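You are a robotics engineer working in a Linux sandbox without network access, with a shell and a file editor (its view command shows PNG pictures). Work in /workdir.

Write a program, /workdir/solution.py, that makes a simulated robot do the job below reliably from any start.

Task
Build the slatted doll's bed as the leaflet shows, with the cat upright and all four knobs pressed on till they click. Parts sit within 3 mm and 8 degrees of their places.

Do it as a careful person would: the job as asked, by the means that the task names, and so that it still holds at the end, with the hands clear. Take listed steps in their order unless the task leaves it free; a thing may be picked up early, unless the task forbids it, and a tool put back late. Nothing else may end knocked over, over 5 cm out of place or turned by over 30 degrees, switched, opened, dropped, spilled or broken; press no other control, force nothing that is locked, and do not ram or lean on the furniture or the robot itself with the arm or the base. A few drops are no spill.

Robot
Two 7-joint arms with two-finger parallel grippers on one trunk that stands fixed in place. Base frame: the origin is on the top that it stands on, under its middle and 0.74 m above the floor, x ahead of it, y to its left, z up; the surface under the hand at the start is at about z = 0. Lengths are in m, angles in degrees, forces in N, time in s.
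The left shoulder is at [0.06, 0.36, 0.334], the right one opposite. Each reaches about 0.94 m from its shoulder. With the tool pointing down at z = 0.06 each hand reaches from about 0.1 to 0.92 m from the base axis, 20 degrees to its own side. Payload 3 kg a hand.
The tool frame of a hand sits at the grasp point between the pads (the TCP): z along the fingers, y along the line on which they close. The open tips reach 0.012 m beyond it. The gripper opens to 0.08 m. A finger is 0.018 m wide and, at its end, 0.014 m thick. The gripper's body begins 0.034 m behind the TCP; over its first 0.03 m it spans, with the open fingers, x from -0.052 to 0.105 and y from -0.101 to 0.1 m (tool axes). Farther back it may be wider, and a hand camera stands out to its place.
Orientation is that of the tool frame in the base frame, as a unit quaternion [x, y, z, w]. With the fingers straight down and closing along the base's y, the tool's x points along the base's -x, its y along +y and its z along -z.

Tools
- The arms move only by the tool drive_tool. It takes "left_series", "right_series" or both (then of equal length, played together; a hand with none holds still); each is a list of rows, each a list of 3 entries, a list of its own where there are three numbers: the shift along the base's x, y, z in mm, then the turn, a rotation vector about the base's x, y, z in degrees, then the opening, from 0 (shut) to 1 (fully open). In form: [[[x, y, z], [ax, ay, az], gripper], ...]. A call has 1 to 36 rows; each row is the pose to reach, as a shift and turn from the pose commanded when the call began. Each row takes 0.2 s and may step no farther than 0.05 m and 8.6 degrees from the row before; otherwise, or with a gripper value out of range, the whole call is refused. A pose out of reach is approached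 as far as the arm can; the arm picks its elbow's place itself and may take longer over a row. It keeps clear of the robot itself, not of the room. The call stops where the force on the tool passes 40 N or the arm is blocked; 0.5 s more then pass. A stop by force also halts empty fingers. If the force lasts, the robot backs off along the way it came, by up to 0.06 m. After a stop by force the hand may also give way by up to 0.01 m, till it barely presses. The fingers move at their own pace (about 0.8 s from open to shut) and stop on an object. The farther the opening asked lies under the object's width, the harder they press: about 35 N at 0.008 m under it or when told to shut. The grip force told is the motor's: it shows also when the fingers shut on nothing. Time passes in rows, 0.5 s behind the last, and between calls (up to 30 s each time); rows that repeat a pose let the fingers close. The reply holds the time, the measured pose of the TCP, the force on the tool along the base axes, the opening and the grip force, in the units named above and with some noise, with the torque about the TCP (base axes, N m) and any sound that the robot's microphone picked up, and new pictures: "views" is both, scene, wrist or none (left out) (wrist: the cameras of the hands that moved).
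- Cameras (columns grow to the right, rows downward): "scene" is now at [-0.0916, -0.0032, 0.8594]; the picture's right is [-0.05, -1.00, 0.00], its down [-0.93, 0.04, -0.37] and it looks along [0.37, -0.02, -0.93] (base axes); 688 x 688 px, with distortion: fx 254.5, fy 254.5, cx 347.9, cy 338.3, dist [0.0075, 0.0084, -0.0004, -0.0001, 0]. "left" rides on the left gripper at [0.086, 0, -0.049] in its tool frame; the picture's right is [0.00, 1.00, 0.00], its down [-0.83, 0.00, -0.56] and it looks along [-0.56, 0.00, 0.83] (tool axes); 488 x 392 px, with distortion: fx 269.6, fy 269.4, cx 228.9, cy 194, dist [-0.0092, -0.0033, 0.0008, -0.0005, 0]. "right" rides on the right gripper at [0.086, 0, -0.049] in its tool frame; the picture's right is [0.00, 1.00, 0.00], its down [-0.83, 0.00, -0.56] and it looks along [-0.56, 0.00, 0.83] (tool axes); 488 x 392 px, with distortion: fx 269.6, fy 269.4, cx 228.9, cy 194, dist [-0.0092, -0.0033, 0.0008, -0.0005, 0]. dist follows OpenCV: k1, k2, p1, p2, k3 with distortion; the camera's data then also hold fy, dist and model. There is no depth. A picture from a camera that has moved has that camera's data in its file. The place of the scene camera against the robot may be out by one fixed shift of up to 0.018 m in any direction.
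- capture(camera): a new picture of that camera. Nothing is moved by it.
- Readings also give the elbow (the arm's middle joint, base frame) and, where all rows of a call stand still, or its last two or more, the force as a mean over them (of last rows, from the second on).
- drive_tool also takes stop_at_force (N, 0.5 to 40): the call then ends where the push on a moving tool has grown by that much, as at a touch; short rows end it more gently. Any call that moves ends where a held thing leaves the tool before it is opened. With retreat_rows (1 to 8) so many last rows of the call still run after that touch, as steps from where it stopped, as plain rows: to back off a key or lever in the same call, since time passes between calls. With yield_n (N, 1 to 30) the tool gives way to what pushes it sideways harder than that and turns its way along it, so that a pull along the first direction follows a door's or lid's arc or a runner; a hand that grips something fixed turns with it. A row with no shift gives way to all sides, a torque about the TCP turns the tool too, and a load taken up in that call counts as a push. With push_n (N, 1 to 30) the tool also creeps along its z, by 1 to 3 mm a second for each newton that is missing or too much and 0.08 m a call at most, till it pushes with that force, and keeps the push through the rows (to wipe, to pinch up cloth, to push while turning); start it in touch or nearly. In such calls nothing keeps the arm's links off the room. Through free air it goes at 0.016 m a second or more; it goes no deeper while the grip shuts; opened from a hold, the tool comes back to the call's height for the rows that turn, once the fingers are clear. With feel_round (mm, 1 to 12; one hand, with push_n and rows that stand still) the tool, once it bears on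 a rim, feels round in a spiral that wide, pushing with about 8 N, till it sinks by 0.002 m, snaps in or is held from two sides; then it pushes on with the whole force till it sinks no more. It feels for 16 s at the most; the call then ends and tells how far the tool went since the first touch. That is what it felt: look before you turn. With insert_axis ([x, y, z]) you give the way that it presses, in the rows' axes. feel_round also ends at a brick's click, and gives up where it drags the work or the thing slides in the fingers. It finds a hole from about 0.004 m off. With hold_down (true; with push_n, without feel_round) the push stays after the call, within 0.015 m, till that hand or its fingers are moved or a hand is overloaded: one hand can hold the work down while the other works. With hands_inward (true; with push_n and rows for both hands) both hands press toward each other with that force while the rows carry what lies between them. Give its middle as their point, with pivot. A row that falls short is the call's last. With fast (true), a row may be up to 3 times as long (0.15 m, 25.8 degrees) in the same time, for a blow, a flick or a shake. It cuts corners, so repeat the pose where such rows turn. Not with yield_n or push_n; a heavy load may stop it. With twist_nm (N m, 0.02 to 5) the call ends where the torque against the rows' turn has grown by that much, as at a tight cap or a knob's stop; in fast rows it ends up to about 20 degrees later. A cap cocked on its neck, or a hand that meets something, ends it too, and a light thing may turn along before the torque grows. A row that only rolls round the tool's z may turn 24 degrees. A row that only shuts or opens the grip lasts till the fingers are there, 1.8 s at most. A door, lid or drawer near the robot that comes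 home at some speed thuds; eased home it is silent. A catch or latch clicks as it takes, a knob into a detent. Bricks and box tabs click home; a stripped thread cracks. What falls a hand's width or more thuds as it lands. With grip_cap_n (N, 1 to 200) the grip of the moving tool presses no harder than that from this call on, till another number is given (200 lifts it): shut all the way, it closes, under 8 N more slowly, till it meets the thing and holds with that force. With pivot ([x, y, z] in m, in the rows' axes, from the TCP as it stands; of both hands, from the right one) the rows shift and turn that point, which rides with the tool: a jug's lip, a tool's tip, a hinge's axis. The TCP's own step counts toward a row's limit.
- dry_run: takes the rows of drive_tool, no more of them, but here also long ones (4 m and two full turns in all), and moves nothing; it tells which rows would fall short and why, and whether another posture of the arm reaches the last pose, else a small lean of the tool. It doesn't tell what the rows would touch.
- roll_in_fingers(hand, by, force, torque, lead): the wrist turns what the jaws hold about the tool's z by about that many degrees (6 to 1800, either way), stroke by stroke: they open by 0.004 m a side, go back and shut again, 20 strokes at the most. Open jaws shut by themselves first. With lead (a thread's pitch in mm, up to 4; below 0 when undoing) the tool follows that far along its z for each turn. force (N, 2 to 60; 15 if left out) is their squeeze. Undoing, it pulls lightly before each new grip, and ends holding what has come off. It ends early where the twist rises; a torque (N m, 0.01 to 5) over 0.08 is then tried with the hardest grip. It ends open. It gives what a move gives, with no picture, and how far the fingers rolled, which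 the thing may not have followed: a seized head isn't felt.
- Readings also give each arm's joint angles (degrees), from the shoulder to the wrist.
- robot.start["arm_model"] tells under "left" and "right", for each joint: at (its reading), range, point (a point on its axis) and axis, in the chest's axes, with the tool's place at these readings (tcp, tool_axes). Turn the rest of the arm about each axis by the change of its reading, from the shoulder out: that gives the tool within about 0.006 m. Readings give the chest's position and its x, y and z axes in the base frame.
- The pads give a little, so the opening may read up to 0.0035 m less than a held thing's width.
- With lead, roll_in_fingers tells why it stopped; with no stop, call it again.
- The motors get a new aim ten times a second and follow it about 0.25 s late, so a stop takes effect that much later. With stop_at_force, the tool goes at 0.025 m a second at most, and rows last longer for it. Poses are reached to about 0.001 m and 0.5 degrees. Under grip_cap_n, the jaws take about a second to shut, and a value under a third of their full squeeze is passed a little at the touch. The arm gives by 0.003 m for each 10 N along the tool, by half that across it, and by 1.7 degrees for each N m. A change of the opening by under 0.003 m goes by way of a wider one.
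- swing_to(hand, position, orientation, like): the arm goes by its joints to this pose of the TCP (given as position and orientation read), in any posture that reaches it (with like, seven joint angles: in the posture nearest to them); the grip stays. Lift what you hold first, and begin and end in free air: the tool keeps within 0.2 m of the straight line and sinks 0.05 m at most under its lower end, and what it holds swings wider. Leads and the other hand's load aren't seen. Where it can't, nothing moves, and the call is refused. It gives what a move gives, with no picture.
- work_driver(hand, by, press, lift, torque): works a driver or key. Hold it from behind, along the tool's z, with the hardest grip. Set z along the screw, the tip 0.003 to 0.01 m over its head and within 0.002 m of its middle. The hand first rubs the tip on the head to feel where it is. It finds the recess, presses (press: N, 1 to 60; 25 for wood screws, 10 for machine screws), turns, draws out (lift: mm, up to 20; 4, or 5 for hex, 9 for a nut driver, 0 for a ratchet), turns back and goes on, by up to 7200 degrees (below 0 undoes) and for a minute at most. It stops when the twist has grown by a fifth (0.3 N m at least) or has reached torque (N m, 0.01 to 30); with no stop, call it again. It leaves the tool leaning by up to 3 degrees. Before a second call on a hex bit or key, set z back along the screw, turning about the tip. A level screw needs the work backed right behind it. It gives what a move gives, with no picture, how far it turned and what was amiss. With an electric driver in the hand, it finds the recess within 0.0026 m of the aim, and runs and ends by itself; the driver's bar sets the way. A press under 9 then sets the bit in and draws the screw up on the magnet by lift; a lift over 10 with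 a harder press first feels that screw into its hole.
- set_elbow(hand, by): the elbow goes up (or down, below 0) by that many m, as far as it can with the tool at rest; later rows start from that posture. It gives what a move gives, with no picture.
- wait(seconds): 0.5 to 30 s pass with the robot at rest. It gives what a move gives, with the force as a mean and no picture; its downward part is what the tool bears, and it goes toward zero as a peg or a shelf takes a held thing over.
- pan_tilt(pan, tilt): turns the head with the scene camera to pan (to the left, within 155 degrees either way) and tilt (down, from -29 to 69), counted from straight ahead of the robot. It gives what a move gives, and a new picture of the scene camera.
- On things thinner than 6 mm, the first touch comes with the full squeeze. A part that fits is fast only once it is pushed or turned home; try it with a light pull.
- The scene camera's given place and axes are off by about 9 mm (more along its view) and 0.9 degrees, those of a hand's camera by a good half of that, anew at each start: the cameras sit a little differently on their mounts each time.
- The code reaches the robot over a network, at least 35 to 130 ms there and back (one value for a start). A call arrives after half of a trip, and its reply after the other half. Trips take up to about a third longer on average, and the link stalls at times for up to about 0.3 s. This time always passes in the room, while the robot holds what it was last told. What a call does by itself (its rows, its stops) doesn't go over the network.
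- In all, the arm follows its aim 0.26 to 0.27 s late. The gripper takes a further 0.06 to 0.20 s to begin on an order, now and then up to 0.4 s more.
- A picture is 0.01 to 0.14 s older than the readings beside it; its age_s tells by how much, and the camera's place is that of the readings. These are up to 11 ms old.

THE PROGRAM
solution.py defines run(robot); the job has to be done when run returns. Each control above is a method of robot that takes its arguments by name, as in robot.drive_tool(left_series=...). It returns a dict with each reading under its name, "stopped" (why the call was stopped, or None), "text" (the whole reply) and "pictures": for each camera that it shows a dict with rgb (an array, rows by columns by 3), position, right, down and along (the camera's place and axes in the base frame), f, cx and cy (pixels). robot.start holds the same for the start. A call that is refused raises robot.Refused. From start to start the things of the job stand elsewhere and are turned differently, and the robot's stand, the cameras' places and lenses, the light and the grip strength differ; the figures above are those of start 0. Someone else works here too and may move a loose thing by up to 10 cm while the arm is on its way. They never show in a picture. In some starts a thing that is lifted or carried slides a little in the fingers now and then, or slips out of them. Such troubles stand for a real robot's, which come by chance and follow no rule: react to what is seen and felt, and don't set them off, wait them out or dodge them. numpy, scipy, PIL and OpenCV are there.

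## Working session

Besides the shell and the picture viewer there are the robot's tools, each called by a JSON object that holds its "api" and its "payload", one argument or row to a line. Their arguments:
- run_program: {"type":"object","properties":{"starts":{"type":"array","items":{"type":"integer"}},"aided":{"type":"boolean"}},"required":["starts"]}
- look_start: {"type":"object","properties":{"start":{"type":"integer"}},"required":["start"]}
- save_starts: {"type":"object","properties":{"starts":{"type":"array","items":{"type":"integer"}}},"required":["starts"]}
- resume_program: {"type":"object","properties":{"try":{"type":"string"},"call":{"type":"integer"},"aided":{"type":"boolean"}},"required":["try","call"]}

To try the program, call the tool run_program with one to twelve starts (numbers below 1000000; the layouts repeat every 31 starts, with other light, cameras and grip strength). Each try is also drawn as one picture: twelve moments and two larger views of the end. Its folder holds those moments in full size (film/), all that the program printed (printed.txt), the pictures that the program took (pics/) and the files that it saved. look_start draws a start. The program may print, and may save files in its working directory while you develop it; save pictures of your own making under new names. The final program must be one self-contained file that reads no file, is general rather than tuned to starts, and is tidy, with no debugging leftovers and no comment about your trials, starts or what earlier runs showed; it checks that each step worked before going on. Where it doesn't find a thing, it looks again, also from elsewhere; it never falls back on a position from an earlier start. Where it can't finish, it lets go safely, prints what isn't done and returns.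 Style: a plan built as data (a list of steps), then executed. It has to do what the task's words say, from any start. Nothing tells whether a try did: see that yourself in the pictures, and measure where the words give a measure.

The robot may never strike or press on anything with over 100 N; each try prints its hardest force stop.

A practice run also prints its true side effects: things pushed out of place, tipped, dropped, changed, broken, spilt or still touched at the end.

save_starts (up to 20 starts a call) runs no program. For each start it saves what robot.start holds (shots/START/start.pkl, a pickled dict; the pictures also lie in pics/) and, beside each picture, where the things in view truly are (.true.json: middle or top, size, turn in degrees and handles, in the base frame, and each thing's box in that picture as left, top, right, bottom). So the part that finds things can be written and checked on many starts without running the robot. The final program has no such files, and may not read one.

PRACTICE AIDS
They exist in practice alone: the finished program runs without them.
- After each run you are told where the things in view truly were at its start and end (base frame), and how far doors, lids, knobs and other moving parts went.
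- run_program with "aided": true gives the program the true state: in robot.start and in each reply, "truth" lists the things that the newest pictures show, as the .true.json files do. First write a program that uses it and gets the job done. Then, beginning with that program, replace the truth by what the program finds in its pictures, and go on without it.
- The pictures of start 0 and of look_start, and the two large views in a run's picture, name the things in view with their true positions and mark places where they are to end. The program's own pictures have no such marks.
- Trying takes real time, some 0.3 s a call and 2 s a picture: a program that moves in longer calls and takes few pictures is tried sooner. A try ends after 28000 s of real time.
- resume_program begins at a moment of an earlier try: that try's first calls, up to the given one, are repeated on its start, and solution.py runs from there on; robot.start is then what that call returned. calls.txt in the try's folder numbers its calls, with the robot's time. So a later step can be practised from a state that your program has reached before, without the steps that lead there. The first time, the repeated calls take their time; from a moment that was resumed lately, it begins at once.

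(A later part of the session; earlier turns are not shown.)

```bash
cd /workdir && cat src/a_head.py src/f_reach.py src/g_rig.py
```

```text
"""Builds the slatted doll's bed with two arms, guided by the hand cameras and the force readings."""
import contextlib
import copy
import functools
import itertools
import re

import cv2
import numpy as np
from scipy import ndimage
from scipy.optimize import least_squares
from scipy.spatial.transform import Rotation

HANDS = ("left", "right")
OTHER = {"left": "right", "right": "left"}
MM = 0.001
VERBOSE = 0  #DEV
def note(*words, end="\n"):  #DEV
    with open("log.txt", "a") as f: print(*words, end=end, file=f)  #DEV


class Trouble(Exception):
    """A step did not go as planned."""


# ---------------------------------------------------------------- poses (4 x 4 matrices)

def pose(position=(0, 0, 0), axes=np.eye(3)):
    out = np.eye(4)
    out[:3, :3], out[:3, 3] = axes, position
    return out


def shift(x=0.0, y=0.0, z=0.0):
    return pose((x, y, z))


def axes_about(axis, radians):
    """Rotation matrices about axis 0, 1 or 2, for one angle or an array of them."""
    radians = np.asarray(radians, float)
    i, j = (axis + 1) % 3, (axis + 2) % 3
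    out = np.zeros(radians.shape + (3, 3))
    out[..., axis, axis] = 1
    out[..., i, i] = out[..., j, j] = np.cos(radians)
    out[..., j, i] = np.sin(radians)
    out[..., i, j] = -out[..., j, i]
    return out


def turn(axis, degrees):
    return pose(axes=axes_about("xyz".index(axis), np.radians(degrees)))


def twist(values):
    """The pose for a shift (m) and a rotation vector (radians)."""
    return pose(values[:3], cv2.Rodrigues(np.array(values[3:6], float))[0])


def inverse(a):
    return pose(-a[:3, :3].T @ a[:3, 3], a[:3, :3].T)


def apply(a, points):
    return np.asarray(points, float) @ a[:3, :3].T + a[:3, 3]


def unit(vectors):
    vectors = np.asarray(vectors, float)
    return vectors / np.maximum(np.linalg.norm(vectors, axis=-1, keepdims=True), 1e-12)


def difference(a, b):
    """The shift (m) and the rotation vector (degrees), in base axes, that take pose a to pose b."""
    return b[:3, 3] - a[:3, 3], Rotation.from_matrix(b[:3, :3] @ a[:3, :3].T).as_rotvec(degrees=True)


def apart(a, b):
    """Distance (m) and angle (degrees) between two poses."""
    return tuple(float(np.linalg.norm(v)) for v in difference(a, b))


def between(a, b, share):
    step, spin = difference(a, b)
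    return pose(a[:3, 3] + share * step, Rotation.from_rotvec(share * spin, degrees=True).as_matrix() @ a[:3, :3])


def yaw_of(a):
    return float(np.degrees(np.arctan2(a[1, 0], a[0, 0])))


def wrap(degrees, period=360.0):
    return (degrees + period / 2) % period - period / 2


DOWN = turn("y", 180)


# ---------------------------------------------------------------- where an arm can be, and its ways

PARKED = np.array([-55.0, -35, 0, 125, 0, 90, -45])
ARM_MARGIN, BODY_MARGIN, TRAVEL_MARGIN = 0.012, 0.010, 0.015
LINK_MARGIN, PEDESTAL_MARGIN = 0.024, 0.03
LEAST_REACH, CROWDED = 0.246, 0.29


def from_shoulder(hand, tools):
    """How far the wrist is from a shoulder, for tool poses."""
    wrists = tools[..., :3, 3] - WRIST_TO_TOOL[2] * tools[..., :3, 2]
    return np.linalg.norm(wrists - SHOULDER[hand], axis=-1)


def parked_boxes(hand):
    return arm_boxes(hand, PARKED) + hand_boxes(0.08).moved(tool_pose(hand, PARKED))


class Arm:
    """One arm among obstacles, with the jaws at some opening and perhaps a load (boxes in the tool's axes)."""

    def __init__(self, hand, things, other_arm, opening=0.08, load=Boxes()):
        self.hand, self.things, self.opening, self.load = hand, things + TABLE, opening, load
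        self.foreign, self.body = MAST + other_arm, MAST + other_arm + PEDESTALS.grown(PEDESTAL_MARGIN)

    def hand_room(self, tools):
        """For tool poses, the least room from the hand and its load to the things and to the robot's body."""
        tools = np.reshape(tools, (-1, 4, 4))
        boxes = (hand_boxes(self.opening) + self.load).moved(tools)
        return tuple(gaps(boxes, others).reshape(len(tools), -1).min(1) for others in (self.things, self.body))

    def links_room(self, joints):
        """For rows of joint angles, the least room that the links have beyond their margins."""
        poses = link_poses(self.hand, joints)
        rooms, palm = [from_shoulder(self.hand, poses[:, 6]) - LEAST_REACH], PALM + WRIST
        around = self.things.grown(ARM_MARGIN) + self.foreign.grown(LINK_MARGIN)
        for k, link in LINKS.items():
            others = around if k < 4 else around + PEDESTALS.grown(ARM_MARGIN)
            rooms.append(gaps(link.moved(poses[:, k]), others, 0.001).reshape(-1, len(link)).min(1))
        for k in (0, 2):
            own = palm.moved(np.linalg.inv(poses[:, k]) @ poses[:, 6])
            rooms.append(gaps(own, LINKS[k].grown(BODY_MARGIN), 0.001).reshape(-1, len(palm)).min(1))
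        return np.min(rooms, 0)

    def posture(self, tool, near=None, limit=12.0):
        """The easiest free posture for a tool pose and its strain; with near, one that is also close to that."""
        rows = postures(self.hand, tool, 3.0)
        costs = strain(rows) + (0 if near is None else (((rows - near) / 25) ** 2).sum(1))
        order = np.argsort(costs)[:(costs < limit).sum()]
        for some in (order[:1], order[1:40:3]):
            free = some[self.links_room(rows[some]) > 0] if len(some) else some
            if len(free):
                return rows[free[0]], float(costs[free[0]])
        return None, np.inf

    def column(self, tool, joints, rise):
        """Postures along a straight shift of the tool, 3 cm apart at most, or None where the arm can't follow."""
        rows = [joints]
        count = int(np.ceil(np.linalg.norm(rise) / 0.03))
        for k in range(1, count + 1):
            rows.append(self.posture(shift(*np.multiply(rise, k / count)) @ tool, rows[-1], 26.0)[0])
            if rows[-1] is None or np.abs(rows[-1] - rows[-2]).max() > 25:
                return None
        return rows

    def clear(self, start, end):
        """Whether the even turn of all joints from one posture to another is free. Where an end has less room than
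        the margins ask for, the room has to grow on the way from there."""
        rows = np.linspace(start, end, int(np.abs(end - start) @ [0.8, 0.8, 0.5, 0.5, 0.3, 0.3, 0.15] / 1.2) + 3)
        tools = link_poses(self.hand, rows)[:, 6]
        gone = np.append(0, np.linalg.norm(np.diff(tools[:, :3, 3], axis=0), axis=1).cumsum())

        def enough(room):
            return (room >= np.minimum(0, np.minimum(room[0] + gone / 10, room[-1] + (gone[-1] - gone) / 10) - 0.002)).all()

        things, body = self.hand_room(tools)
        return enough(things - TRAVEL_MARGIN) and enough(body - BODY_MARGIN) and enough(self.links_room(rows))

    def room(self, joints):
        """The least room that a posture leaves beyond the margins for travel."""
        things, body = self.hand_room(tool_pose(self.hand, joints))
        return min(things[0] - TRAVEL_MARGIN, body[0] - BODY_MARGIN, self.links_room(joints)[0])

    def ladder(self, joints):
        """Postures that take the tool up from a posture in steps, as far as the arm gets."""
        rungs, tool = [joints], tool_pose(self.hand, joints)
        outward = unit((tool[:3, 3] - SHOULDER[self.hand]) * [1, 1, 0])
        while tool[2, 3] < 0.42 and len(rungs) < 9:
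            for aside, up in ((0, 0.06), (0.04, 0.06), (-0.04, 0.06), (0.05, 0.02), (-0.05, 0.02)):
                higher = shift(*(outward * aside + [0, 0, up])) @ tool
                rung = self.posture(higher, rungs[-1], 45.0)[0]
                if rung is not None and self.room(rung) > min(0, self.room(rungs[-1]) - 0.001) and self.clear(rungs[-1], rung):
                    rungs, tool = rungs + [rung], higher
                    break
            else:
                break
        return rungs

    def way(self, start, end, random, roundabout=False):
        """Postures to swing through, from the one after start to end; None if no free way is found."""
        if not roundabout and self.clear(start, end):
            return [end]
        up, down = self.ladder(start), self.ladder(end)
        pairs = sorted(itertools.product(range(len(up)), range(len(down))), key=lambda p: sum(p) + max(p))
        for i, j in pairs[1:] * (not roundabout):
            if self.clear(up[i], down[j]):
                return self.straightened(up[:i + 1] + down[j::-1])
        for attempt in range(150):
            i, j = random.integers(len(up)), random.integers(len(down))
            via = up[i] + random.uniform() * (down[j] - up[i])
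            via += random.uniform(0, 0.7) * (np.array([via[0], -15, 0, 105, 0, 70, via[6]]) - via)
            via = np.clip(via + random.normal(size=7) * (8 + attempt / 6), JOINT_LOW + 10, JOINT_HIGH - 10)
            if self.room(via) > 0 and self.clear(up[i], via) and self.clear(via, down[j]):
                return self.straightened(up[:i + 1] + [via]) + self.straightened([via] + down[j::-1])
        return None

    def straightened(self, rows):
        out, i = [], 0
        while i < len(rows) - 1:
            i = next(j for j in range(len(rows) - 1, i, -1) if j == i + 1 or self.clear(rows[i], rows[j]))
            out.append(rows[i])
        return out


def camera_pose(target, distance, azimuth, lean):
    """The tool pose from which its camera looks at a point: toward the azimuth, leaning from straight down."""
    camera = shift(*target) @ turn("z", azimuth) @ turn("y", -lean) @ DOWN @ turn("z", 90) @ shift(z=-distance)
    return camera @ inverse(MOUNT)


# ---------------------------------------------------------------- driving the robot

class Dropped(Trouble):
    """What a hand held has left it."""


class Refusal(Trouble):
    """The robot would not carry out a call."""


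class Rig:
    """The robot's calls, with the last readings and what each hand holds."""

    def __init__(self, robot):
        self.robot, self.reading = robot, robot.start
        self.jaws = {hand: min(self.width(hand), 0.08) for hand in HANDS}
        self.holding, self.sounds = dict.fromkeys(HANDS), []
        self.cameras = {hand: Camera() for hand in HANDS}

    def tool(self, hand):
        return pose(self.reading[f"{hand}_position"], Rotation.from_quat(self.reading[f"{hand}_orientation"]).as_matrix())

    def joints(self, hand):
        return np.array(self.reading[f"{hand}_joint angles"], float)

    def width(self, hand):
        return float(self.reading[f"{hand}_grip_width"])

    def force(self, hand):
        return np.array(self.reading[f"{hand}_ft_force"], float)

    def boxes(self, hand):
        return arm_boxes(hand, self.joints(hand)) + hand_boxes(self.width(hand)).moved(self.tool(hand))

    def has_clicked(self):
        """Whether a knob has clicked home since the sounds were cleared, and hasn't come off again."""
        return [sound for sound in ["pop"] + self.sounds if sound != "thud"][-1] != "pop"

    def ask(self, name, **arguments):
        try:
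            return getattr(self.robot, name)(**arguments)
        except self.robot.Refused as refusal:
            raise Refusal(f"{name} was refused: {refusal}") from None

    def call(self, name, **arguments):
        """Makes a call that moves the robot; tells why it was stopped, if it was."""
        self.reading = self.ask(name, **arguments)
        for line in self.reading["text"].splitlines():
            self.sounds += re.findall(r"snap|click|pop|thud", line) if line.startswith("heard") else []
        for hand, width in self.holding.items():
            if width is not None and self.width(hand) < width - max(0.003, 0.25 * width):
                self.holding[hand] = None
                raise Dropped(hand)
        return self.reading["stopped"]

    def view(self, hand):
        body = MAST + PEDESTALS + self.boxes(OTHER[hand]) + finger_boxes(self.width(hand)).moved(self.tool(hand))
        return View(self.robot.capture(camera=hand)["pictures"][hand], self.cameras[hand], self.tool(hand), body)

    def swing_to(self, hand, tool, like):
        stopped = self.call("swing_to", hand=hand, position=tool[:3, 3].tolist(),
                            orientation=Rotation.from_matrix(tool[:3, :3]).as_quat().tolist(), like=like.tolist())
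        if stopped or apart(self.tool(hand), tool)[0] > 0.006:
            raise Trouble(f"the {hand} arm did not get there ({stopped})")

    def swing(self, hand, joints, tool=None):
        """Turns all joints evenly, in pieces short enough for the tool to go nearly straight. Close to the robot's
        body swings are refused: there it goes on by rows, in which the arm picks its own posture, and gives False."""
        rows = np.linspace(self.joints(hand), joints, 17)
        tools = link_poses(hand, rows)[:, 6]
        tools[-1] = tools[-1] if tool is None else tool
        for end in (16, 8, 4, 2):
            points = tools[:end + 1, :3, 3]
            bow = np.linalg.norm(points - np.linspace(points[0], points[-1], end + 1), axis=1).max()
            if bow < 0.12 and points[:, 2].min() > min(points[0, 2], points[-1, 2]) - 0.03:
                try:
                    self.swing_to(hand, tools[end], rows[end])
                    return end == 16 or self.swing(hand, joints, tool)
                except Refusal:
                    if np.abs(rows[end] - rows[0]).max() < 40:
                        break
        if not any(self.lead(hand, tools[2:end + 1:2]) for end in (16, 8, 4)):
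            raise Refusal(f"the {hand} arm can't go that way")
        return False

    def lead(self, hand, tools, pace=0.025):
        """Leads the tool through poses by rows, if a dry run finds them all in reach. Tells whether it did."""
        way = [self.tool(hand)]
        for tool in tools:
            distance, angle = apart(way[-1], tool)
            count = int(max(distance / pace, angle / 6)) + 1
            way += [between(way[-1], tool, k / count) for k in range(1, count + 1)]
        shifts, turns = zip(*(difference(way[0], tool) for tool in way[1:] + way[-1:]))
        if len(way) > 36 or np.linalg.norm(turns, axis=1).max() > 170:
            return False
        if "fall short" in self.ask("dry_run", **self.series(hand, shifts, turns))["text"]:
            return False
        note(" lead", end="")  #DEV
        stopped = self.rows(hand, shifts, turns)
        if apart(self.tool(hand), way[-1])[0] > 0.006:
            raise Trouble(f"the {hand} arm did not get there ({stopped})")
        return True

    def place_tool(self, hand, tool):
        """Goes to a pose close by: by a swing, which ends more exactly, or else by rows."""
        try:
            self.swing_to(hand, tool, self.joints(hand))
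        except Refusal:
            if not self.lead(hand, [tool], 0.01):
                raise

    def series(self, hand, shifts, turns):
        return {f"{hand}_series": [[(np.asarray(step) / MM).tolist(), np.asarray(spin, float).tolist(), self.jaws[hand] / 0.08]
                                   for step, spin in zip(shifts, turns)]}

    def rows(self, hand, shifts, turns=None, **options):
        """Plays shifts (m) and turns (degrees) from the pose at hand; tells why they were stopped, if they were."""
        turns = np.zeros((len(shifts), 3)) if turns is None else turns
        return self.call("drive_tool", **self.series(hand, shifts, turns), **options)

    def slide(self, hand, offset, pace=0.012, **options):
        """Goes straight by an offset, at a pace in m per row."""
        count = int(np.clip(np.ceil(np.linalg.norm(offset) / pace), 1, 35))
        return self.rows(hand, np.outer(np.minimum(np.arange(1, count + 2) / count, 1), offset), **options)

    def set_jaws(self, hand, opening):
        self.jaws[hand] = float(np.clip(opening, 0, 0.08))
        if opening > 0:
            self.holding[hand] = None
        self.rows(hand, np.zeros((1, 3)))
```

```bash
cd /workdir && cat src/j_bench.py src/k_grasp.py
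```

```text
# ---------------------------------------------------------------- what is known of the work top

KIT = {PANEL: 1, TALL_POST: 2, SLAT: 4, HEAD_RAIL: 1, LATH: 5, FOOT_RAIL: 1, SHORT_POST: 2, CAP: 2, BALL: 2}
UNSEEN = box((-400, -2000, 0), (1200, 2000, 150)) + box((500, -2000, 0), (1200, 2000, 290))


class Thing:
    """A thing at a pose. One that stands in a socket of the holder can't be turned much against it."""

    def __init__(self, kind, at, in_holder=False):
        self.kind, self.at, self.in_holder = kind, at, in_holder
        self.is_free = self.is_askew = False

    def followed(self, views, blockers, reach):
        """Its pose as the pictures show it, if it is still about where it was, and how well they bear that out."""
        return follow(views, self.kind, self.at, blockers, reach, 0.0 if self.in_holder and self.kind is not PANEL else 4.0)

    @property
    def boxes(self):
        return self.kind.shape.boxes.moved(self.at)

    @property
    def middle(self):
        return apply(self.at, self.kind.shape.middle)


class Bench:
    """The frame with the parts built into it (posed in its axes), the loose parts, and all else on the table."""

    def __init__(self):
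        self.frame, self.holder, self.holder_home, self.leaflets = None, None, None, []
        self.built, self.loose, self.clutter, self.unseen = [], [], Boxes(), UNSEEN

    def things(self):
        return [thing for thing in [self.frame, self.holder] + self.leaflets + self.loose + self.built if thing]

    def known(self, *left_out):
        def boxes(things):
            return joined(thing.boxes for thing in things if thing and thing not in left_out)

        standing = boxes([self.frame, self.holder] + self.leaflets + self.loose)
        return standing + boxes(self.built).moved(self.frame.at) if self.frame else standing

    def obstacles(self, *left_out):
        return self.known(*left_out) + self.clutter + self.unseen

    def riders(self, thing):
        """A thing and the parts that go along when it is slid."""
        stuck = self.built if thing is self.frame else [part for part in self.loose if part.in_holder and thing is self.holder]
        return [thing] + stuck

    def slid(self, thing, offset):
        """The bench as it would be with a thing slid over the table."""
        def then(other):
            return Thing(other.kind, shift(*offset) @ other.at, other.in_holder) if other in self.riders(thing) else other

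        bench = copy.copy(self)
        bench.frame, bench.holder, bench.loose = then(self.frame), then(self.holder), [then(part) for part in self.loose]
        return bench

    def parts(self, kind):
        return [part for part in self.loose if part.kind is kind]

    def open_seats(self, step):
        return [seat for seat in step.seats if all(part.at is not seat for part in self.built)]

    def lacking(self, kind):
        return KIT[kind] - sum(part.kind is kind for part in self.built + self.loose)

    def is_complete(self):
        return not any(self.lacking(kind) for kind in KIT)

    def find_holder(self, views):
        """The holder is taken the way round in which its sockets hold the most."""
        def filled(at):
            return sum(paint_share(views, kind, at @ socket, Boxes())[0] for kind in SOCKETS for socket in SOCKETS[kind])

        guesses = sum(proposals(views, HOLDER, HOLDER.rests[0], WHOLE_TABLE, self.known(), 3), [])
        if guesses:
            at = max(guesses, key=filled)
            content = joined(kind.shape.boxes.moved(at @ socket) for kind in SOCKETS for socket in SOCKETS[kind])
            at, score = follow(views, HOLDER, at, self.known() + content, 0.012, 5.0)
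            print('holder', round(score, 2), round(filled(at), 1)) if VERBOSE else 0  #DEV
            self.holder = Thing(HOLDER, at) if score > 0.3 else None
            self.holder_home = apply(at, HOLDER.shape.middle)

    def find_in_holder(self, views):
        expected = [Thing(kind, self.holder.at @ socket, True) for kind in SOCKETS for socket in SOCKETS[kind] if self.holder]
        for part in expected:
            others = self.known() + joined(other.boxes for other in expected if other is not part)
            if self.lacking(part.kind) and all(np.linalg.norm(part.middle - o.middle) > 0.02 for o in self.loose):
                at, score = part.followed(views, others, 0.003)
                print(part.kind.name, round(score, 2), (at - part.at)[:2, 3] * 1e3) if VERBOSE else 0  #DEV
                if score > LIKELY:
                    self.loose.append(Thing(part.kind, at, True))

    def find_loose(self, views, kind, region=WHOLE_TABLE):
        """Adds the parts of a kind that are lacking, as far as the pictures show them."""
        if self.lacking(kind):
            found = find(views, kind, self.known(), region, self.lacking(kind))
            print(kind.name, [(round(float(s), 2), round(a[2, 2])) for s, a in found]) if VERBOSE else 0  #DEV
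            self.loose += [Thing(kind, at) for _, at in found]

    def find_fallen(self, views, kind, region):
        """The same from pictures taken all round a region, in which parts may also lie on other things."""
        while self.lacking(kind):
            found = find(views, kind, self.known(), region, least=0.0)
            if not found or found[0][0] < 0.7:
                same_paint = self.known(*(thing for thing in self.things() if thing.kind.paint != kind.paint))
                found.append(find_tumbled(views, kind, self.known(), same_paint, region))
            score, at = max(found, key=lambda item: item[0])
            note("  fallen", kind.name, np.round([s for s, _ in found], 2), "" if at is None else (apply(at, kind.shape.middle).round(3), at[2, :3].round(2)))  #DEV
            if score < LIKELY:
                return
            self.loose.append(Thing(kind, at))

    def update(self, views, region):
        """Brings up to date whatever these pictures show. Parts that are no longer there count as lacking."""
        for thing in filter(None, [self.frame, self.holder] + self.loose):
            others = self.known(thing)
            painted, shown = paint_share(views, thing.kind, thing.at, others)
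            if shown > 0.9:
                at, score = thing.followed(views, others, 0.004)
                if score > LIKELY:
                    thing.at = at
                elif thing.kind not in KIT:
                    note("  moved", thing.kind.name, round(score, 2))  #DEV
                    self.find_again(views, thing, region)
                elif painted < 0.5 and thing in self.loose:
                    note("  gone", thing.kind.name, round(score, 2), thing.middle.round(3))  #DEV
                    self.loose.remove(thing)
        self.find_in_holder(views)

    def find_again(self, views, thing, region):
        """Finds the frame or the holder after it was moved, taking it that it wasn't turned end for end."""
        others = joined(other.boxes for other in self.leaflets + self.loose if not other.in_holder)
        for _, at in find(views, thing.kind, others, region, least=0.3):
            thing.at = at if (at[:2, 0] @ thing.at[:2, 0]) > 0 else at @ turn("z", 180)
            if thing is self.holder:
                self.loose = [part for part in self.loose if not part.in_holder]

    def sweep_clutter(self):
        """Forgets the clutter that has turned out to be a part."""
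        self.clutter = self.clutter[gaps(self.clutter, joined(part.boxes for part in self.loose)) > 0]

    def take_stock(self, views):
        self.leaflets = [Thing(LEAFLET, at) for at in find_leaflets(views)]
        self.find_holder(views)
        self.find_in_holder(views)
        for kind in KIT:
            self.find_loose(views, kind)
        parts = joined(part.boxes for part in self.loose + [self.frame])
        self.leaflets = [leaflet for leaflet in self.leaflets if gaps(leaflet.boxes, parts).min() > -0.01]
        self.clutter, self.unseen = find_clutter(views, self.known()), Boxes()


# ---------------------------------------------------------------- choosing grips

HOLDS = {LATH: ((0, 0), (0, 2)), SLAT: ((0, 0), (0, 1)), PANEL: ((0, 0), (0, 2)), TALL_POST: ((1, 0),),
         SHORT_POST: ((1, 0),), HEAD_RAIL: ((0, 0), (0, 2)), FOOT_RAIL: ((0, 0), (0, 2)), BALL: ((1, 0),), CAP: ((0, 0),)}
ROUND_CONTACT = {BALL: box((-13, -2, 19), (13, 2, 23)), CAP: box((-12, -2, 0), (12, 2, 14.2))}
STEEPEST_LEAN = 66.0
FINGER_GAPS = (0.008, 0.005, 0.003, 0.0017)


class Grips:
    """Ways to hold a part: the tool's poses in its axes, the widths between the pads, and how poor each hold is."""

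    def __init__(self, tools, widths, costs):
        self.tools, self.widths, self.costs = np.reshape(tools, (-1, 4, 4)), np.atleast_1d(widths), np.atleast_1d(costs)

    def __add__(self, other):
        return Grips(*(np.concatenate([getattr(self, name), getattr(other, name)]) for name in ("tools", "widths", "costs")))


def face_grips(kind, piece, axis):
    """The grips that close on one piece of a part along one of its axes."""
    contact = ROUND_CONTACT.get(kind, kind.shape.boxes[piece])
    middle, half, plane = contact.where[0, :3, 3], contact.half[0], [k for k in range(3) if k != axis]
    lines = []
    for k in range(3):
        step = np.clip(half[k] / 6, 0.0015, 0.008)
        count = int((half[k] + 0.006) / step) if k in plane else 0
        lines.append(np.arange(-count, count + 1) * step)
    spots = np.stack(np.meshgrid(*lines), -1).reshape(-1, 3)
    closing, first = np.eye(3)[axis], -np.eye(3)[plane[1]]
    tools, overlaps, offsets = [], [], []
    for spin in axes_about(axis, np.radians(np.arange(0, 360, 15))):
        axes = spin @ np.array([np.cross(closing, first), closing, first]).T
        pad = (PAD - PAD_MIDDLE) @ axes.T
        touch = np.clip((half[plane] - np.abs(spots[:, None, plane] + pad[:, plane])) / MM + 0.5, 0, 1).prod(2)
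        tools += [pose(middle + spot - axes @ PAD_MIDDLE, axes) for spot in spots]
        overlaps.append(touch.sum(1))
        offsets.append(np.linalg.norm(touch @ pad, axis=1) / np.maximum(touch.sum(1), 1))
    tools, overlap, offset = np.array(tools), np.concatenate(overlaps), np.concatenate(offsets)
    share = overlap / overlap.max()
    keep = share > 0.36
    keep[keep] = gaps(PALM.moved(tools[keep]), kind.shape.boxes, 0.004).reshape(-1, len(PALM)).min(1) > 0.002
    aside = np.linalg.norm((tools[:, :3, 3] + tools[:, :3, :3] @ PAD_MIDDLE)[:, :2], axis=1)
    costs = 5 * (1 - share) ** 2 + 40 * np.maximum(0, 0.52 - share) + (offset / 0.008) ** 2 + aside / 0.01 + 2.0 * (axis != 0)
    return Grips(tools[keep], np.full(keep.sum(), 2 * half[axis]), costs[keep])


@functools.cache
def grips_of(kind):
    faces = [face_grips(kind, piece, axis) for piece, axis in HOLDS[kind]]
    return sum(faces[1:], faces[0])


@functools.cache
def rough_grips_of(kind):
    """The same, and for bars the grips across two edges: good enough to carry a part to a better place."""
    grips, shape = grips_of(kind), kind.shape
    if kind.alike == ROUND or kind is PANEL:
        return grips
    faces = face_grips(kind, *HOLDS[kind][0])
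    pads = faces.tools[:, :3, 3] + faces.tools[:, :3, :3] @ PAD_MIDDLE - shape.middle
    centred = np.linalg.norm(np.delete(pads, shape.long_axis, 1), axis=1) < 0.004
    for cant in (-45, -28, 28, 45):
        tools = shape.rolled(cant) @ faces.tools[centred]
        grips += Grips(tools, np.ptp(shape.corners @ tools[:, :3, 1].T, axis=0) - 0.001, faces.costs[centred] + 4)
    return grips


def press_grips(part):
    """Poses, in a lying part's axes, at which the shut fingertips bear on its top."""
    body = part.boxes[part.boxes.half.prod(1).argmax()]
    top = np.append(body.where[0, :2, 3], apply(part.at, part.kind.shape.corners)[:, 2].max())
    tools, costs = [], []
    for yaw, lean, roll in itertools.product(range(0, 360, 15), (0, 15, -15, 30, -30, 45), (0, 12, -12, 24, -24)):
        axes = turn("z", yaw) @ turn("y", lean) @ turn("x", roll) @ DOWN
        tips = apply(axes, CORNERS * [0.009, 0.0145, 0] + [0, 0, 0.012])
        tools.append(inverse(part.at) @ shift(*top - tips[tips[:, 2] < tips[:, 2].min() + 1e-4].mean(0)) @ axes)
        costs.append(2.0 * (lean != 0) + 2.0 * (roll != 0))
    return Grips(tools, np.zeros(len(tools)), costs)


class Stance:
    """How an arm meets a part at a pose: the tool's pose, the grip, the part's width and how much wider it is
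    for being canted, the jaws' opening, and the posture above."""

    def __init__(self, hand, at, tool, grip, width, excess, opening, above, rise):
        self.hand, self.at, self.tool, self.grip, self.width = hand, at, tool, grip, width
        self.excess, self.opening, self.above, self.rise = excess, opening, above, rise


class Site:
    """A pose at which one arm is to take up or set down a part, and what each grip costs there.

    The costs start as low guesses, one for each grip, each turn that leaves the part alike and each cant: an angle
    by which the closing pads roll a lying part about its length. They are made exact as they come into question.
    """

    def __init__(self, arm, kind, at, grips, least_rise, ease, banned=(), cants=(0,)):
        self.arm, self.kind, self.grips, self.least_rise, self.ease = arm, kind, grips, least_rise, ease
        rolls = np.array([kind.shape.rolled(cant) for cant in cants] * kind.alike)
        self.turns = np.array([at @ turn("z", 360 * k / kind.alike) for k in range(kind.alike) for _ in cants])
        self.tools = self.turns @ rolls @ grips.tools[:, None]
        cants = np.radians(np.abs(np.tile(cants, kind.alike)))
        self.excess = grips.widths[:, None] * (0.8 * np.sin(cants) + np.cos(cants) - 1)
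        self.top = apply(at, kind.shape.corners)[:, 2].max()
        self.costs = np.full(self.tools.shape[:2], np.inf)
        self.openings, self.stances = np.zeros(self.costs.shape), {}
        lean = np.degrees(np.arccos(np.clip(-self.tools[..., 2, 2], -1, 1)))
        slope = np.abs(self.tools[..., 2, :3])
        lowest = self.tools[..., 2, 3] - slope @ [0.009, 0.02, 0.012] - slope[..., 1] * grips.widths[:, None] / 2
        usable = (lean < STEEPEST_LEAN) & (slope[..., 1] < 0.6) & (lowest > 0.0012)
        usable &= from_shoulder(arm.hand, self.tools) > LEAST_REACH
        extra = ((lean / 25) ** 2 + 12 * slope[..., 1] + (cants / 0.17) ** 2
                 + np.maximum(0, CROWDED - from_shoulder(OTHER[arm.hand], self.tools)) / 0.015)
        self.family = np.full(self.costs.shape, -1)
        keys = np.concatenate([self.tools[usable][:, :3, 1:3].reshape(-1, 6) * 20, self.tools[usable][:, :3, 3] / 0.06
                               - apply(at, kind.shape.middle) / 0.06], 1)
        self.family[usable] = np.unique(keys.round().astype(int), axis=0, return_inverse=True)[1].ravel()
        self.efforts = np.full(self.family.max() + 1, np.inf)
        for k in range(len(self.efforts)):
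            members = self.family == k
            tool = self.tools[members][(grips.costs[:, None] + 0 * lean)[members].argmin()]
            if not any(distance < 0.05 and angle < 8 for distance, angle in (apart(tool, other) for other in banned)):
                self.efforts[k] = strain(postures(arm.hand, tool, 6.0)).min(initial=np.inf)
                self.costs[members] = self.efforts[k] + extra[members]

    def rises(self, tools):
        return np.maximum(self.least_rise, self.top + 0.03 - tools[..., 2, 3])

    def check_room(self, cells):
        """Finds the widest opening that is free on the way down, for several grips at once."""
        tools, widths = self.tools[cells], self.grips.widths[cells[0]] + self.excess[cells]
        sweep = np.repeat(tools[:, None], 4, 1)
        sweep[..., 2, 3] += self.rises(tools)[:, None] * [0, 0.2, 0.55, 1]
        around = self.arm.things[self.arm.things.where[:, 2, 3] > -0.1]

        def room(boxes, others, poses=sweep):
            return gaps(boxes.moved(poses), others, 0.013).reshape(len(poses), -1).min(1)

        free = np.minimum(room(PALM + WRIST.grown(0.005), self.arm.things) - 0.002,
                          room(PALM + WRIST, self.arm.body) - BODY_MARGIN + 0.004)
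        best = np.full(len(tools), -1.0)
        for gap, width in itertools.product(FINGER_GAPS, np.unique(widths)):
            some = (widths == width) & (free > 0) & (best < min(gap, self.ease)) & (width + 2 * gap <= 0.08)
            if some.any():
                fingers = finger_boxes(width + 2 * gap)
                least = np.minimum(np.minimum(room(fingers, around + self.arm.body, sweep[some]), gap), free[some])
                better = np.nonzero(some)[0][least > best[some]]
                self.openings[cells[0][better], cells[1][better]] = width + 2 * gap
                best[some] = np.maximum(best[some], least)
        self.costs[cells] += np.where(best > 0.2 * self.ease, 4 * np.maximum(0, 1 - best / self.ease) ** 2, np.inf)

    def check_arm(self, cell):
        """Finds the arm's postures for one grip. Their strain counts for the grips that are much the same, too."""
        tool, rise, family = self.tools[cell], float(self.rises(self.tools[cell])), self.family[cell]
        joints = self.arm.posture(tool, limit=22.0)[0]
        column = None if joints is None else self.arm.column(tool, joints, (0, 0, rise))
        more = np.inf if column is None else max(0, strain(np.array(column)).max() - self.efforts[family])
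        self.costs[self.family == family] += more
        self.efforts[family] += more
        if column is not None:
            self.stances[cell] = Stance(self.arm.hand, self.turns[cell[1]], tool, self.grips.tools[cell[0]],
                                        self.grips.widths[cell[0]], self.excess[cell], self.openings[cell], column[-1], rise)


def best_stances(sites, limit=30.0, extra=0.0):
    """The cost of the best grip that serves at all these sites, and its stance at each; or no stances."""
    grips = sites[0].grips
    while True:
        totals = grips.costs + extra + sum(site.costs.min(1) for site in sites)
        order = np.argsort(totals)[:min(40, (totals < limit).sum())]
        if not len(order):
            return np.inf, None
        cells = [(int(order[0]), int(site.costs[order[0]].argmin())) for site in sites]
        rough = next((site for site, cell in zip(sites, cells) if not site.openings[cell]), None)
        unsure = next(((site, cell) for site, cell in zip(sites, cells) if cell not in site.stances), None)
        if rough:
            turns = rough.costs[order].argmin(1)
            new = rough.openings[order, turns] == 0
            rough.check_room((order[new], turns[new]))
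        elif unsure:
            unsure[0].check_arm(unsure[1])
        else:
            return float(totals[order[0]]), [site.stances[cell] for site, cell in zip(sites, cells)]
```

```bash
cd /workdir && cat src/l_eyes.py tmp/g3.py tmp/g5.py tmp/r1.py tmp/r2.py
```

```text
# ---------------------------------------------------------------- moving about and looking

SURVEY = {"left": ((0.37, 0.1, 0, 15), (0.37, 0.4, 0, 15), (0.37, 0.7, 0, 15),
                   (0.28, 0.85, 180, 22), (0.28, 0.55, 180, 22), (0.28, 0.25, 180, 22)),
          "right": ((0.37, -0.5, 0, 15), (0.37, -0.2, 0, 15),
                    (0.28, -0.05, 180, 22), (0.28, -0.35, 180, 22), (0.28, -0.62, 180, 22))}


class Mover:
    """Takes the arms about among what is known, one at a time, and looks at things."""

    def __init__(self, robot):
        self.rig, self.bench = Rig(robot), Bench()
        self.held, self.random = dict.fromkeys(HANDS), np.random.default_rng(0)

    def load(self, hand):
        return self.held[hand].boxes if self.held[hand] else Boxes()

    def arm(self, hand):
        other = OTHER[hand]
        return Arm(hand, self.bench.obstacles(), self.rig.boxes(other) + self.load(other).moved(self.rig.tool(other)),
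                   self.rig.width(hand), self.load(hand))

    def lone_arm(self, hand):
        """The arm as it will stand once the other is parked."""
        return Arm(hand, self.bench.obstacles(), parked_boxes(OTHER[hand]), self.rig.width(hand), self.load(hand))

    def is_parked(self, hand):
        return np.abs(self.rig.joints(hand) - PARKED).max() < 8

    def travel(self, hand, joints, tool=None):
        """Goes to a posture on a free way; where the robot refuses one way, on another."""
        rig, refusals = self.rig, 0
        tool = tool_pose(hand, joints) if tool is None else tool
        for _ in range(14):
            way = self.arm(hand).way(rig.joints(hand), joints, self.random, refusals % 2) if refusals < 4 else None
            if way is None:
                break
            try:
                if all(rig.swing(hand, posture) for posture in way[:-1]):
                    rig.swing(hand, joints, tool)
            except Refusal:
                note(" refused", end="")  #DEV
                refusals += 1
            distance, angle = apart(rig.tool(hand), tool)
            if distance < 0.006 and angle < 2:
                return
        raise Trouble(f"there is no free way for the {hand} arm")

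    def park(self, hand):
        if not self.is_parked(hand):
            self.travel(hand, PARKED)

    def look(self, hand, target, distance, azimuths, lean=15.0):
        """A picture of a point from about such a place, or from the next best that the arm gets to; or None."""
        arm, options = self.lone_arm(hand), []
        for azimuth, turned, leaned, farther in itertools.product(
                np.atleast_1d(azimuths), (0, 25, -25, 50, -50), (0, 12, -12, 25, -25), (0, 0.05, 0.11)):
            tool = camera_pose(target, distance + farther, azimuth + turned, lean + leaned)
            options.append((abs(turned) / 15 + abs(leaned) / 10 + farther / 0.03, tool))
        costs, tools = (np.array(values) for values in zip(*options))
        free = (np.minimum(*arm.hand_room(tools)) > 0.018) & (from_shoulder(OTHER[hand], tools) > CROWDED)
        blockers = arm.foreign + PEDESTALS + self.bench.known()[gaps(self.bench.known(), Boxes(shift(*target), (0, 0, 0))) > 0.004]
        ranked = []
        for cost, tool in sorted(zip(costs[free], tools[free]), key=lambda item: item[0]):
            if len(ranked) >= 4 and cost > sorted(item[0] for item in ranked)[1]:
                break
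            joints, effort = arm.posture(tool, limit=7.0)
            if joints is not None and not hidden(np.array([target]), (tool @ MOUNT)[:3, 3], blockers)[0]:
                ranked.append((cost + effort + np.abs(joints - self.rig.joints(hand)).max() / 90, joints))
        for _, joints in sorted(ranked, key=lambda item: item[0])[:4]:
            try:
                self.park(OTHER[hand])
                self.travel(hand, joints)
                return self.rig.view(hand)
            except Dropped:
                raise
            except Trouble as trouble:
                note("  look:", trouble)  #DEV
                continue
        return None

    def look_round(self, hand, target, distance, azimuths, lean):
        """Pictures of a point from these sides: by this hand, or by the other where it can't get there."""
        views = {azimuth: self.look(hand, target, distance, azimuth, lean) for azimuth in azimuths}
        views = [view or self.look(OTHER[hand], target, distance, azimuth, lean) for azimuth, view in views.items()]
        return [view for view in views if view]

    def look_over(self):
        """Pictures of the whole table."""
        views = [self.look(hand, (x, y, 0), 0.42 / np.cos(np.radians(lean)), azimuth, lean)
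                 for hand in HANDS for x, y, azimuth, lean in SURVEY[hand]]
        return [view for view in views if view]

    def survey(self):
        """Looks the whole table over, calibrates both cameras on the frame, and takes stock of the parts."""
        rig, bench = self.rig, self.bench
        for hand in HANDS:
            rig.slide(hand, (0, 0, max(0.001, 0.37 - rig.tool(hand)[2, 3])), 0.04)
        views = self.look_over()
        found = find(views, FRAME, Boxes(), least=0.2)
        if not found:
            raise Trouble("the frame is nowhere to be seen")
        frame = calibrate(views, found[0][1], Boxes())[0]
        middle = apply(frame, (0, 0, FRAME_TOP * MM))
        close = [self.look(hand, middle, distance, azimuth, lean) for hand in HANDS[::-1]
                 for azimuth, distance, lean in ((0, 0.25, 12), (90, 0.21, 28), (180, 0.25, 12), (270, 0.21, 28))]
        views += [view for view in close if view]
        frame = calibrate(views, frame, Boxes())[0]
        frame = max((track_frame(views[-6:], at, Boxes()) for at in (frame, frame @ turn("z", 180))),
                    key=lambda found: found[1])[0]
        frame, agreement = calibrate(views, frame, Boxes())
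        note("calibrated", round(agreement, 2), sum(view is not None for view in close), rig.reading["t"])  #DEV
        bench.frame = Thing(FRAME, frame)
        bench.take_stock(views)
        if not bench.is_complete():
            note("lacking", {k.name: bench.lacking(k) for k in KIT if bench.lacking(k)})  #DEV
            self.review(HANDS[0], bench.frame.middle)

    def inspect(self, hand, point, distance):
        """Looks at the surroundings of a point from all sides, and brings what is known of them up to date."""
        bench, target = self.bench, np.array([point[0], point[1], 0.025])
        views = (self.look_round(hand, target, distance, (180, 0), 15.0)
                 + self.look_round(hand, target, 0.85 * distance, (-45, 45, 135, -135), 35.0))
        region = target[:2] + np.array([[-0.75], [0.75]]) * distance
        bench.update(views, region)
        for kind in KIT if views else ():
            bench.find_fallen(views, kind, region)
        bench.sweep_clutter()

    def review(self, hand, point):
        """Inspects a place. While parts are lacking it looks again: over the whole table, then at the frame and the
        holder, then closely at what it took for clutter."""
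        bench = self.bench
        self.inspect(hand, point, 0.32)
        if not bench.is_complete():
            note("  whole table")  #DEV
            views = self.look_over()
            bench.update(views, WHOLE_TABLE)
            for kind in KIT:
                bench.find_loose(views, kind)
            bench.sweep_clutter()
        patches = sorted(bench.clutter.where[:, :3, 3], key=lambda patch: np.linalg.norm(patch - point))[:3]
        for spot in [thing.middle for thing in (bench.frame, bench.holder) if thing] + patches:
            if not bench.is_complete():
                self.inspect(hand, spot, 0.26)
from g1 import *
def flip(st): return '!' if abs(st.above[4])>105 else ''
for s in map(int,sys.argv[1:]):
    B=bench(s); ban={h:[] for h in HANDS}; t=time.time(); line=''
    for k,step in enumerate(PLAN):
        line+=' |'; n=0
        while B.open_seats(step):
            R=Router(B,ban); m=R.rescue(PLAN[k:]); tag='S:' if m else ''
            m=m or R.next_move(step) or R.way_out(step); n+=1
            if isinstance(m,Drag) and n<=12:
                line+=' %sDRAG[%s %s by %s %s lean%d c%.0f]'%(tag,m.thing.kind.name,(m.offset[:2]*1e3).round(),m.handle.kind.name,m.stance.hand[0],lean(m.stance),m.cost); B=B.slid(m.thing,m.offset); continue
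            if m and m.target is None:
                B.loose.remove(m.part); st=m.source; held=Thing(m.part.kind,inverse(st.grip)); tag='PLUCK(w%.0f)'%(st.width*1e3)
                m2=Router(B,ban).onward(st.hand,held,st.width,None); B.loose.append(m.part)
                m=m2 and Move(m.cost+m2.cost,m.part,st,m2.target,place=m2.place)
            if m is None or n>12:
                ps=B.parts(step.kind); seats=B.open_seats(step)
                line+=' X(%s pick%d seat%d)'%(ps and ps[0].middle[:2].round(2).tolist(),any(R.can_take(p) for p in ps),any(best_stances([R.at_seat(h,step,x)])[1] is not None for h in HANDS for x in seats))
                if ps: B.loose.remove(ps[0])
                B.built.append(Thing(step.kind,seats[0])); continue
            B.loose.remove(m.part)
            if m.seat is None: B.loose.append(m.place); tag=(tag or 'R:')+m.part.kind.name[:4]+':'
            else: B.built.append(Thing(step.kind,m.seat))
            l=(lean(m.source),lean(m.target))
            line+=' %s%s%.0f'%(tag,m.source.hand[0],m.cost)+('/%d,%d'%l if max(l)>31 else '')+('c' if abs(m.source.tool[2,1])>.04 else '')+flip(m.source)+flip(m.target)
    print(s,line,'t',round(time.time()-t),flush=True)
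# why can't a part be taken: g5.py layout kindname x y nsteps
from g1 import *
s=int(sys.argv[1]); kind=K[sys.argv[2]]; xy=np.array(list(map(float,sys.argv[3:5]))); n=int(sys.argv[5])
R0=router(s); p=min(R0.bench.parts(kind),key=lambda p:np.linalg.norm(p.middle[:2]-xy))
R=R0.after(PLAN[:n],p); print(p.middle*1e3,yaw_of(p.at),p.at[2,:3])
for h in HANDS:
    S=R.at_rest(h,p); t=time.time(); c0=S.costs.copy()
    c,st=best_stances([S],80)
    print(h,'usable',np.isfinite(c0).sum(),'roomchecked',(S.openings>0).sum(),'cost',c,round(time.time()-t,1))
    if st:
        st=st[0]; print('  lean',lean(st),'z',st.tool[:3,2]*10,'y',st.tool[:3,1]*10,'grip',st.grip[:3,3]*1e3,'open',round((st.opening-st.width)*500,1),'q',st.above.round(),'strain',strain(st.above).round(1))


np.set_printoptions(suppress=True, linewidth=200)
def dump(b):
    import pickle
    B = b.bench
    pickle.dump(dict(frame=B.frame.at, holder=B.holder and B.holder.at, leaflets=[l.at for l in B.leaflets], loose=[(p.kind.name, p.at) for p in B.loose], clutter=(B.clutter.where, B.clutter.half), cams={h: (c.mount_error, c.tints) for h, c in b.rig.cameras.items()}), open('stock.pkl', 'wb'))


np.set_printoptions(suppress=True, linewidth=200)
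def dump(b):
    import pickle
    B = b.bench
    pickle.dump(dict(frame=B.frame.at, holder=B.holder and B.holder.at, leaflets=[l.at for l in B.leaflets], loose=[(p.kind.name, p.at) for p in B.loose], clutter=(B.clutter.where, B.clutter.half), cams={h: (c.mount_error, c.tints) for h, c in b.rig.cameras.items()}), open('stock.pkl', 'wb'))

MOST_FAILURES = 14
PLAN = PLAN[:1]
_go = Builder.go_above
_rnd = {}
def _go_above(self, stance):
    hand = stance.hand
    if not _rnd:
        _rnd.update(r=np.random.default_rng(int(abs(self.bench.frame.at[0, 3]) * 1e6)), n=0)
    r = _rnd['r']
    if self.held[hand] and _rnd['n'] < 5 and r.uniform() < 0.6:
        _rnd['n'] += 1
        self.park(OTHER[hand])
        way = [self.rig.joints(hand)] + self.arm(hand).way(self.rig.joints(hand), stance.above, self.random)
        P = link_poses(hand, np.array(way))[:, 6, :3, 3]
        d = np.append(0, np.linalg.norm(np.diff(P, axis=0), axis=1).cumsum()); u = r.uniform(0.15, 0.95) * d[-1]
        k = np.searchsorted(d, u)
        for q in way[1:k]: self.rig.swing(hand, q)
        self.rig.swing(hand, way[k - 1] + (u - d[k - 1]) / (d[k] - d[k - 1]) * (way[k] - way[k - 1]))
        self.rig.set_jaws(hand, 0.06)
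        raise Dropped(hand)
    _go(self, stance)
Builder.go_above = _go_above
```

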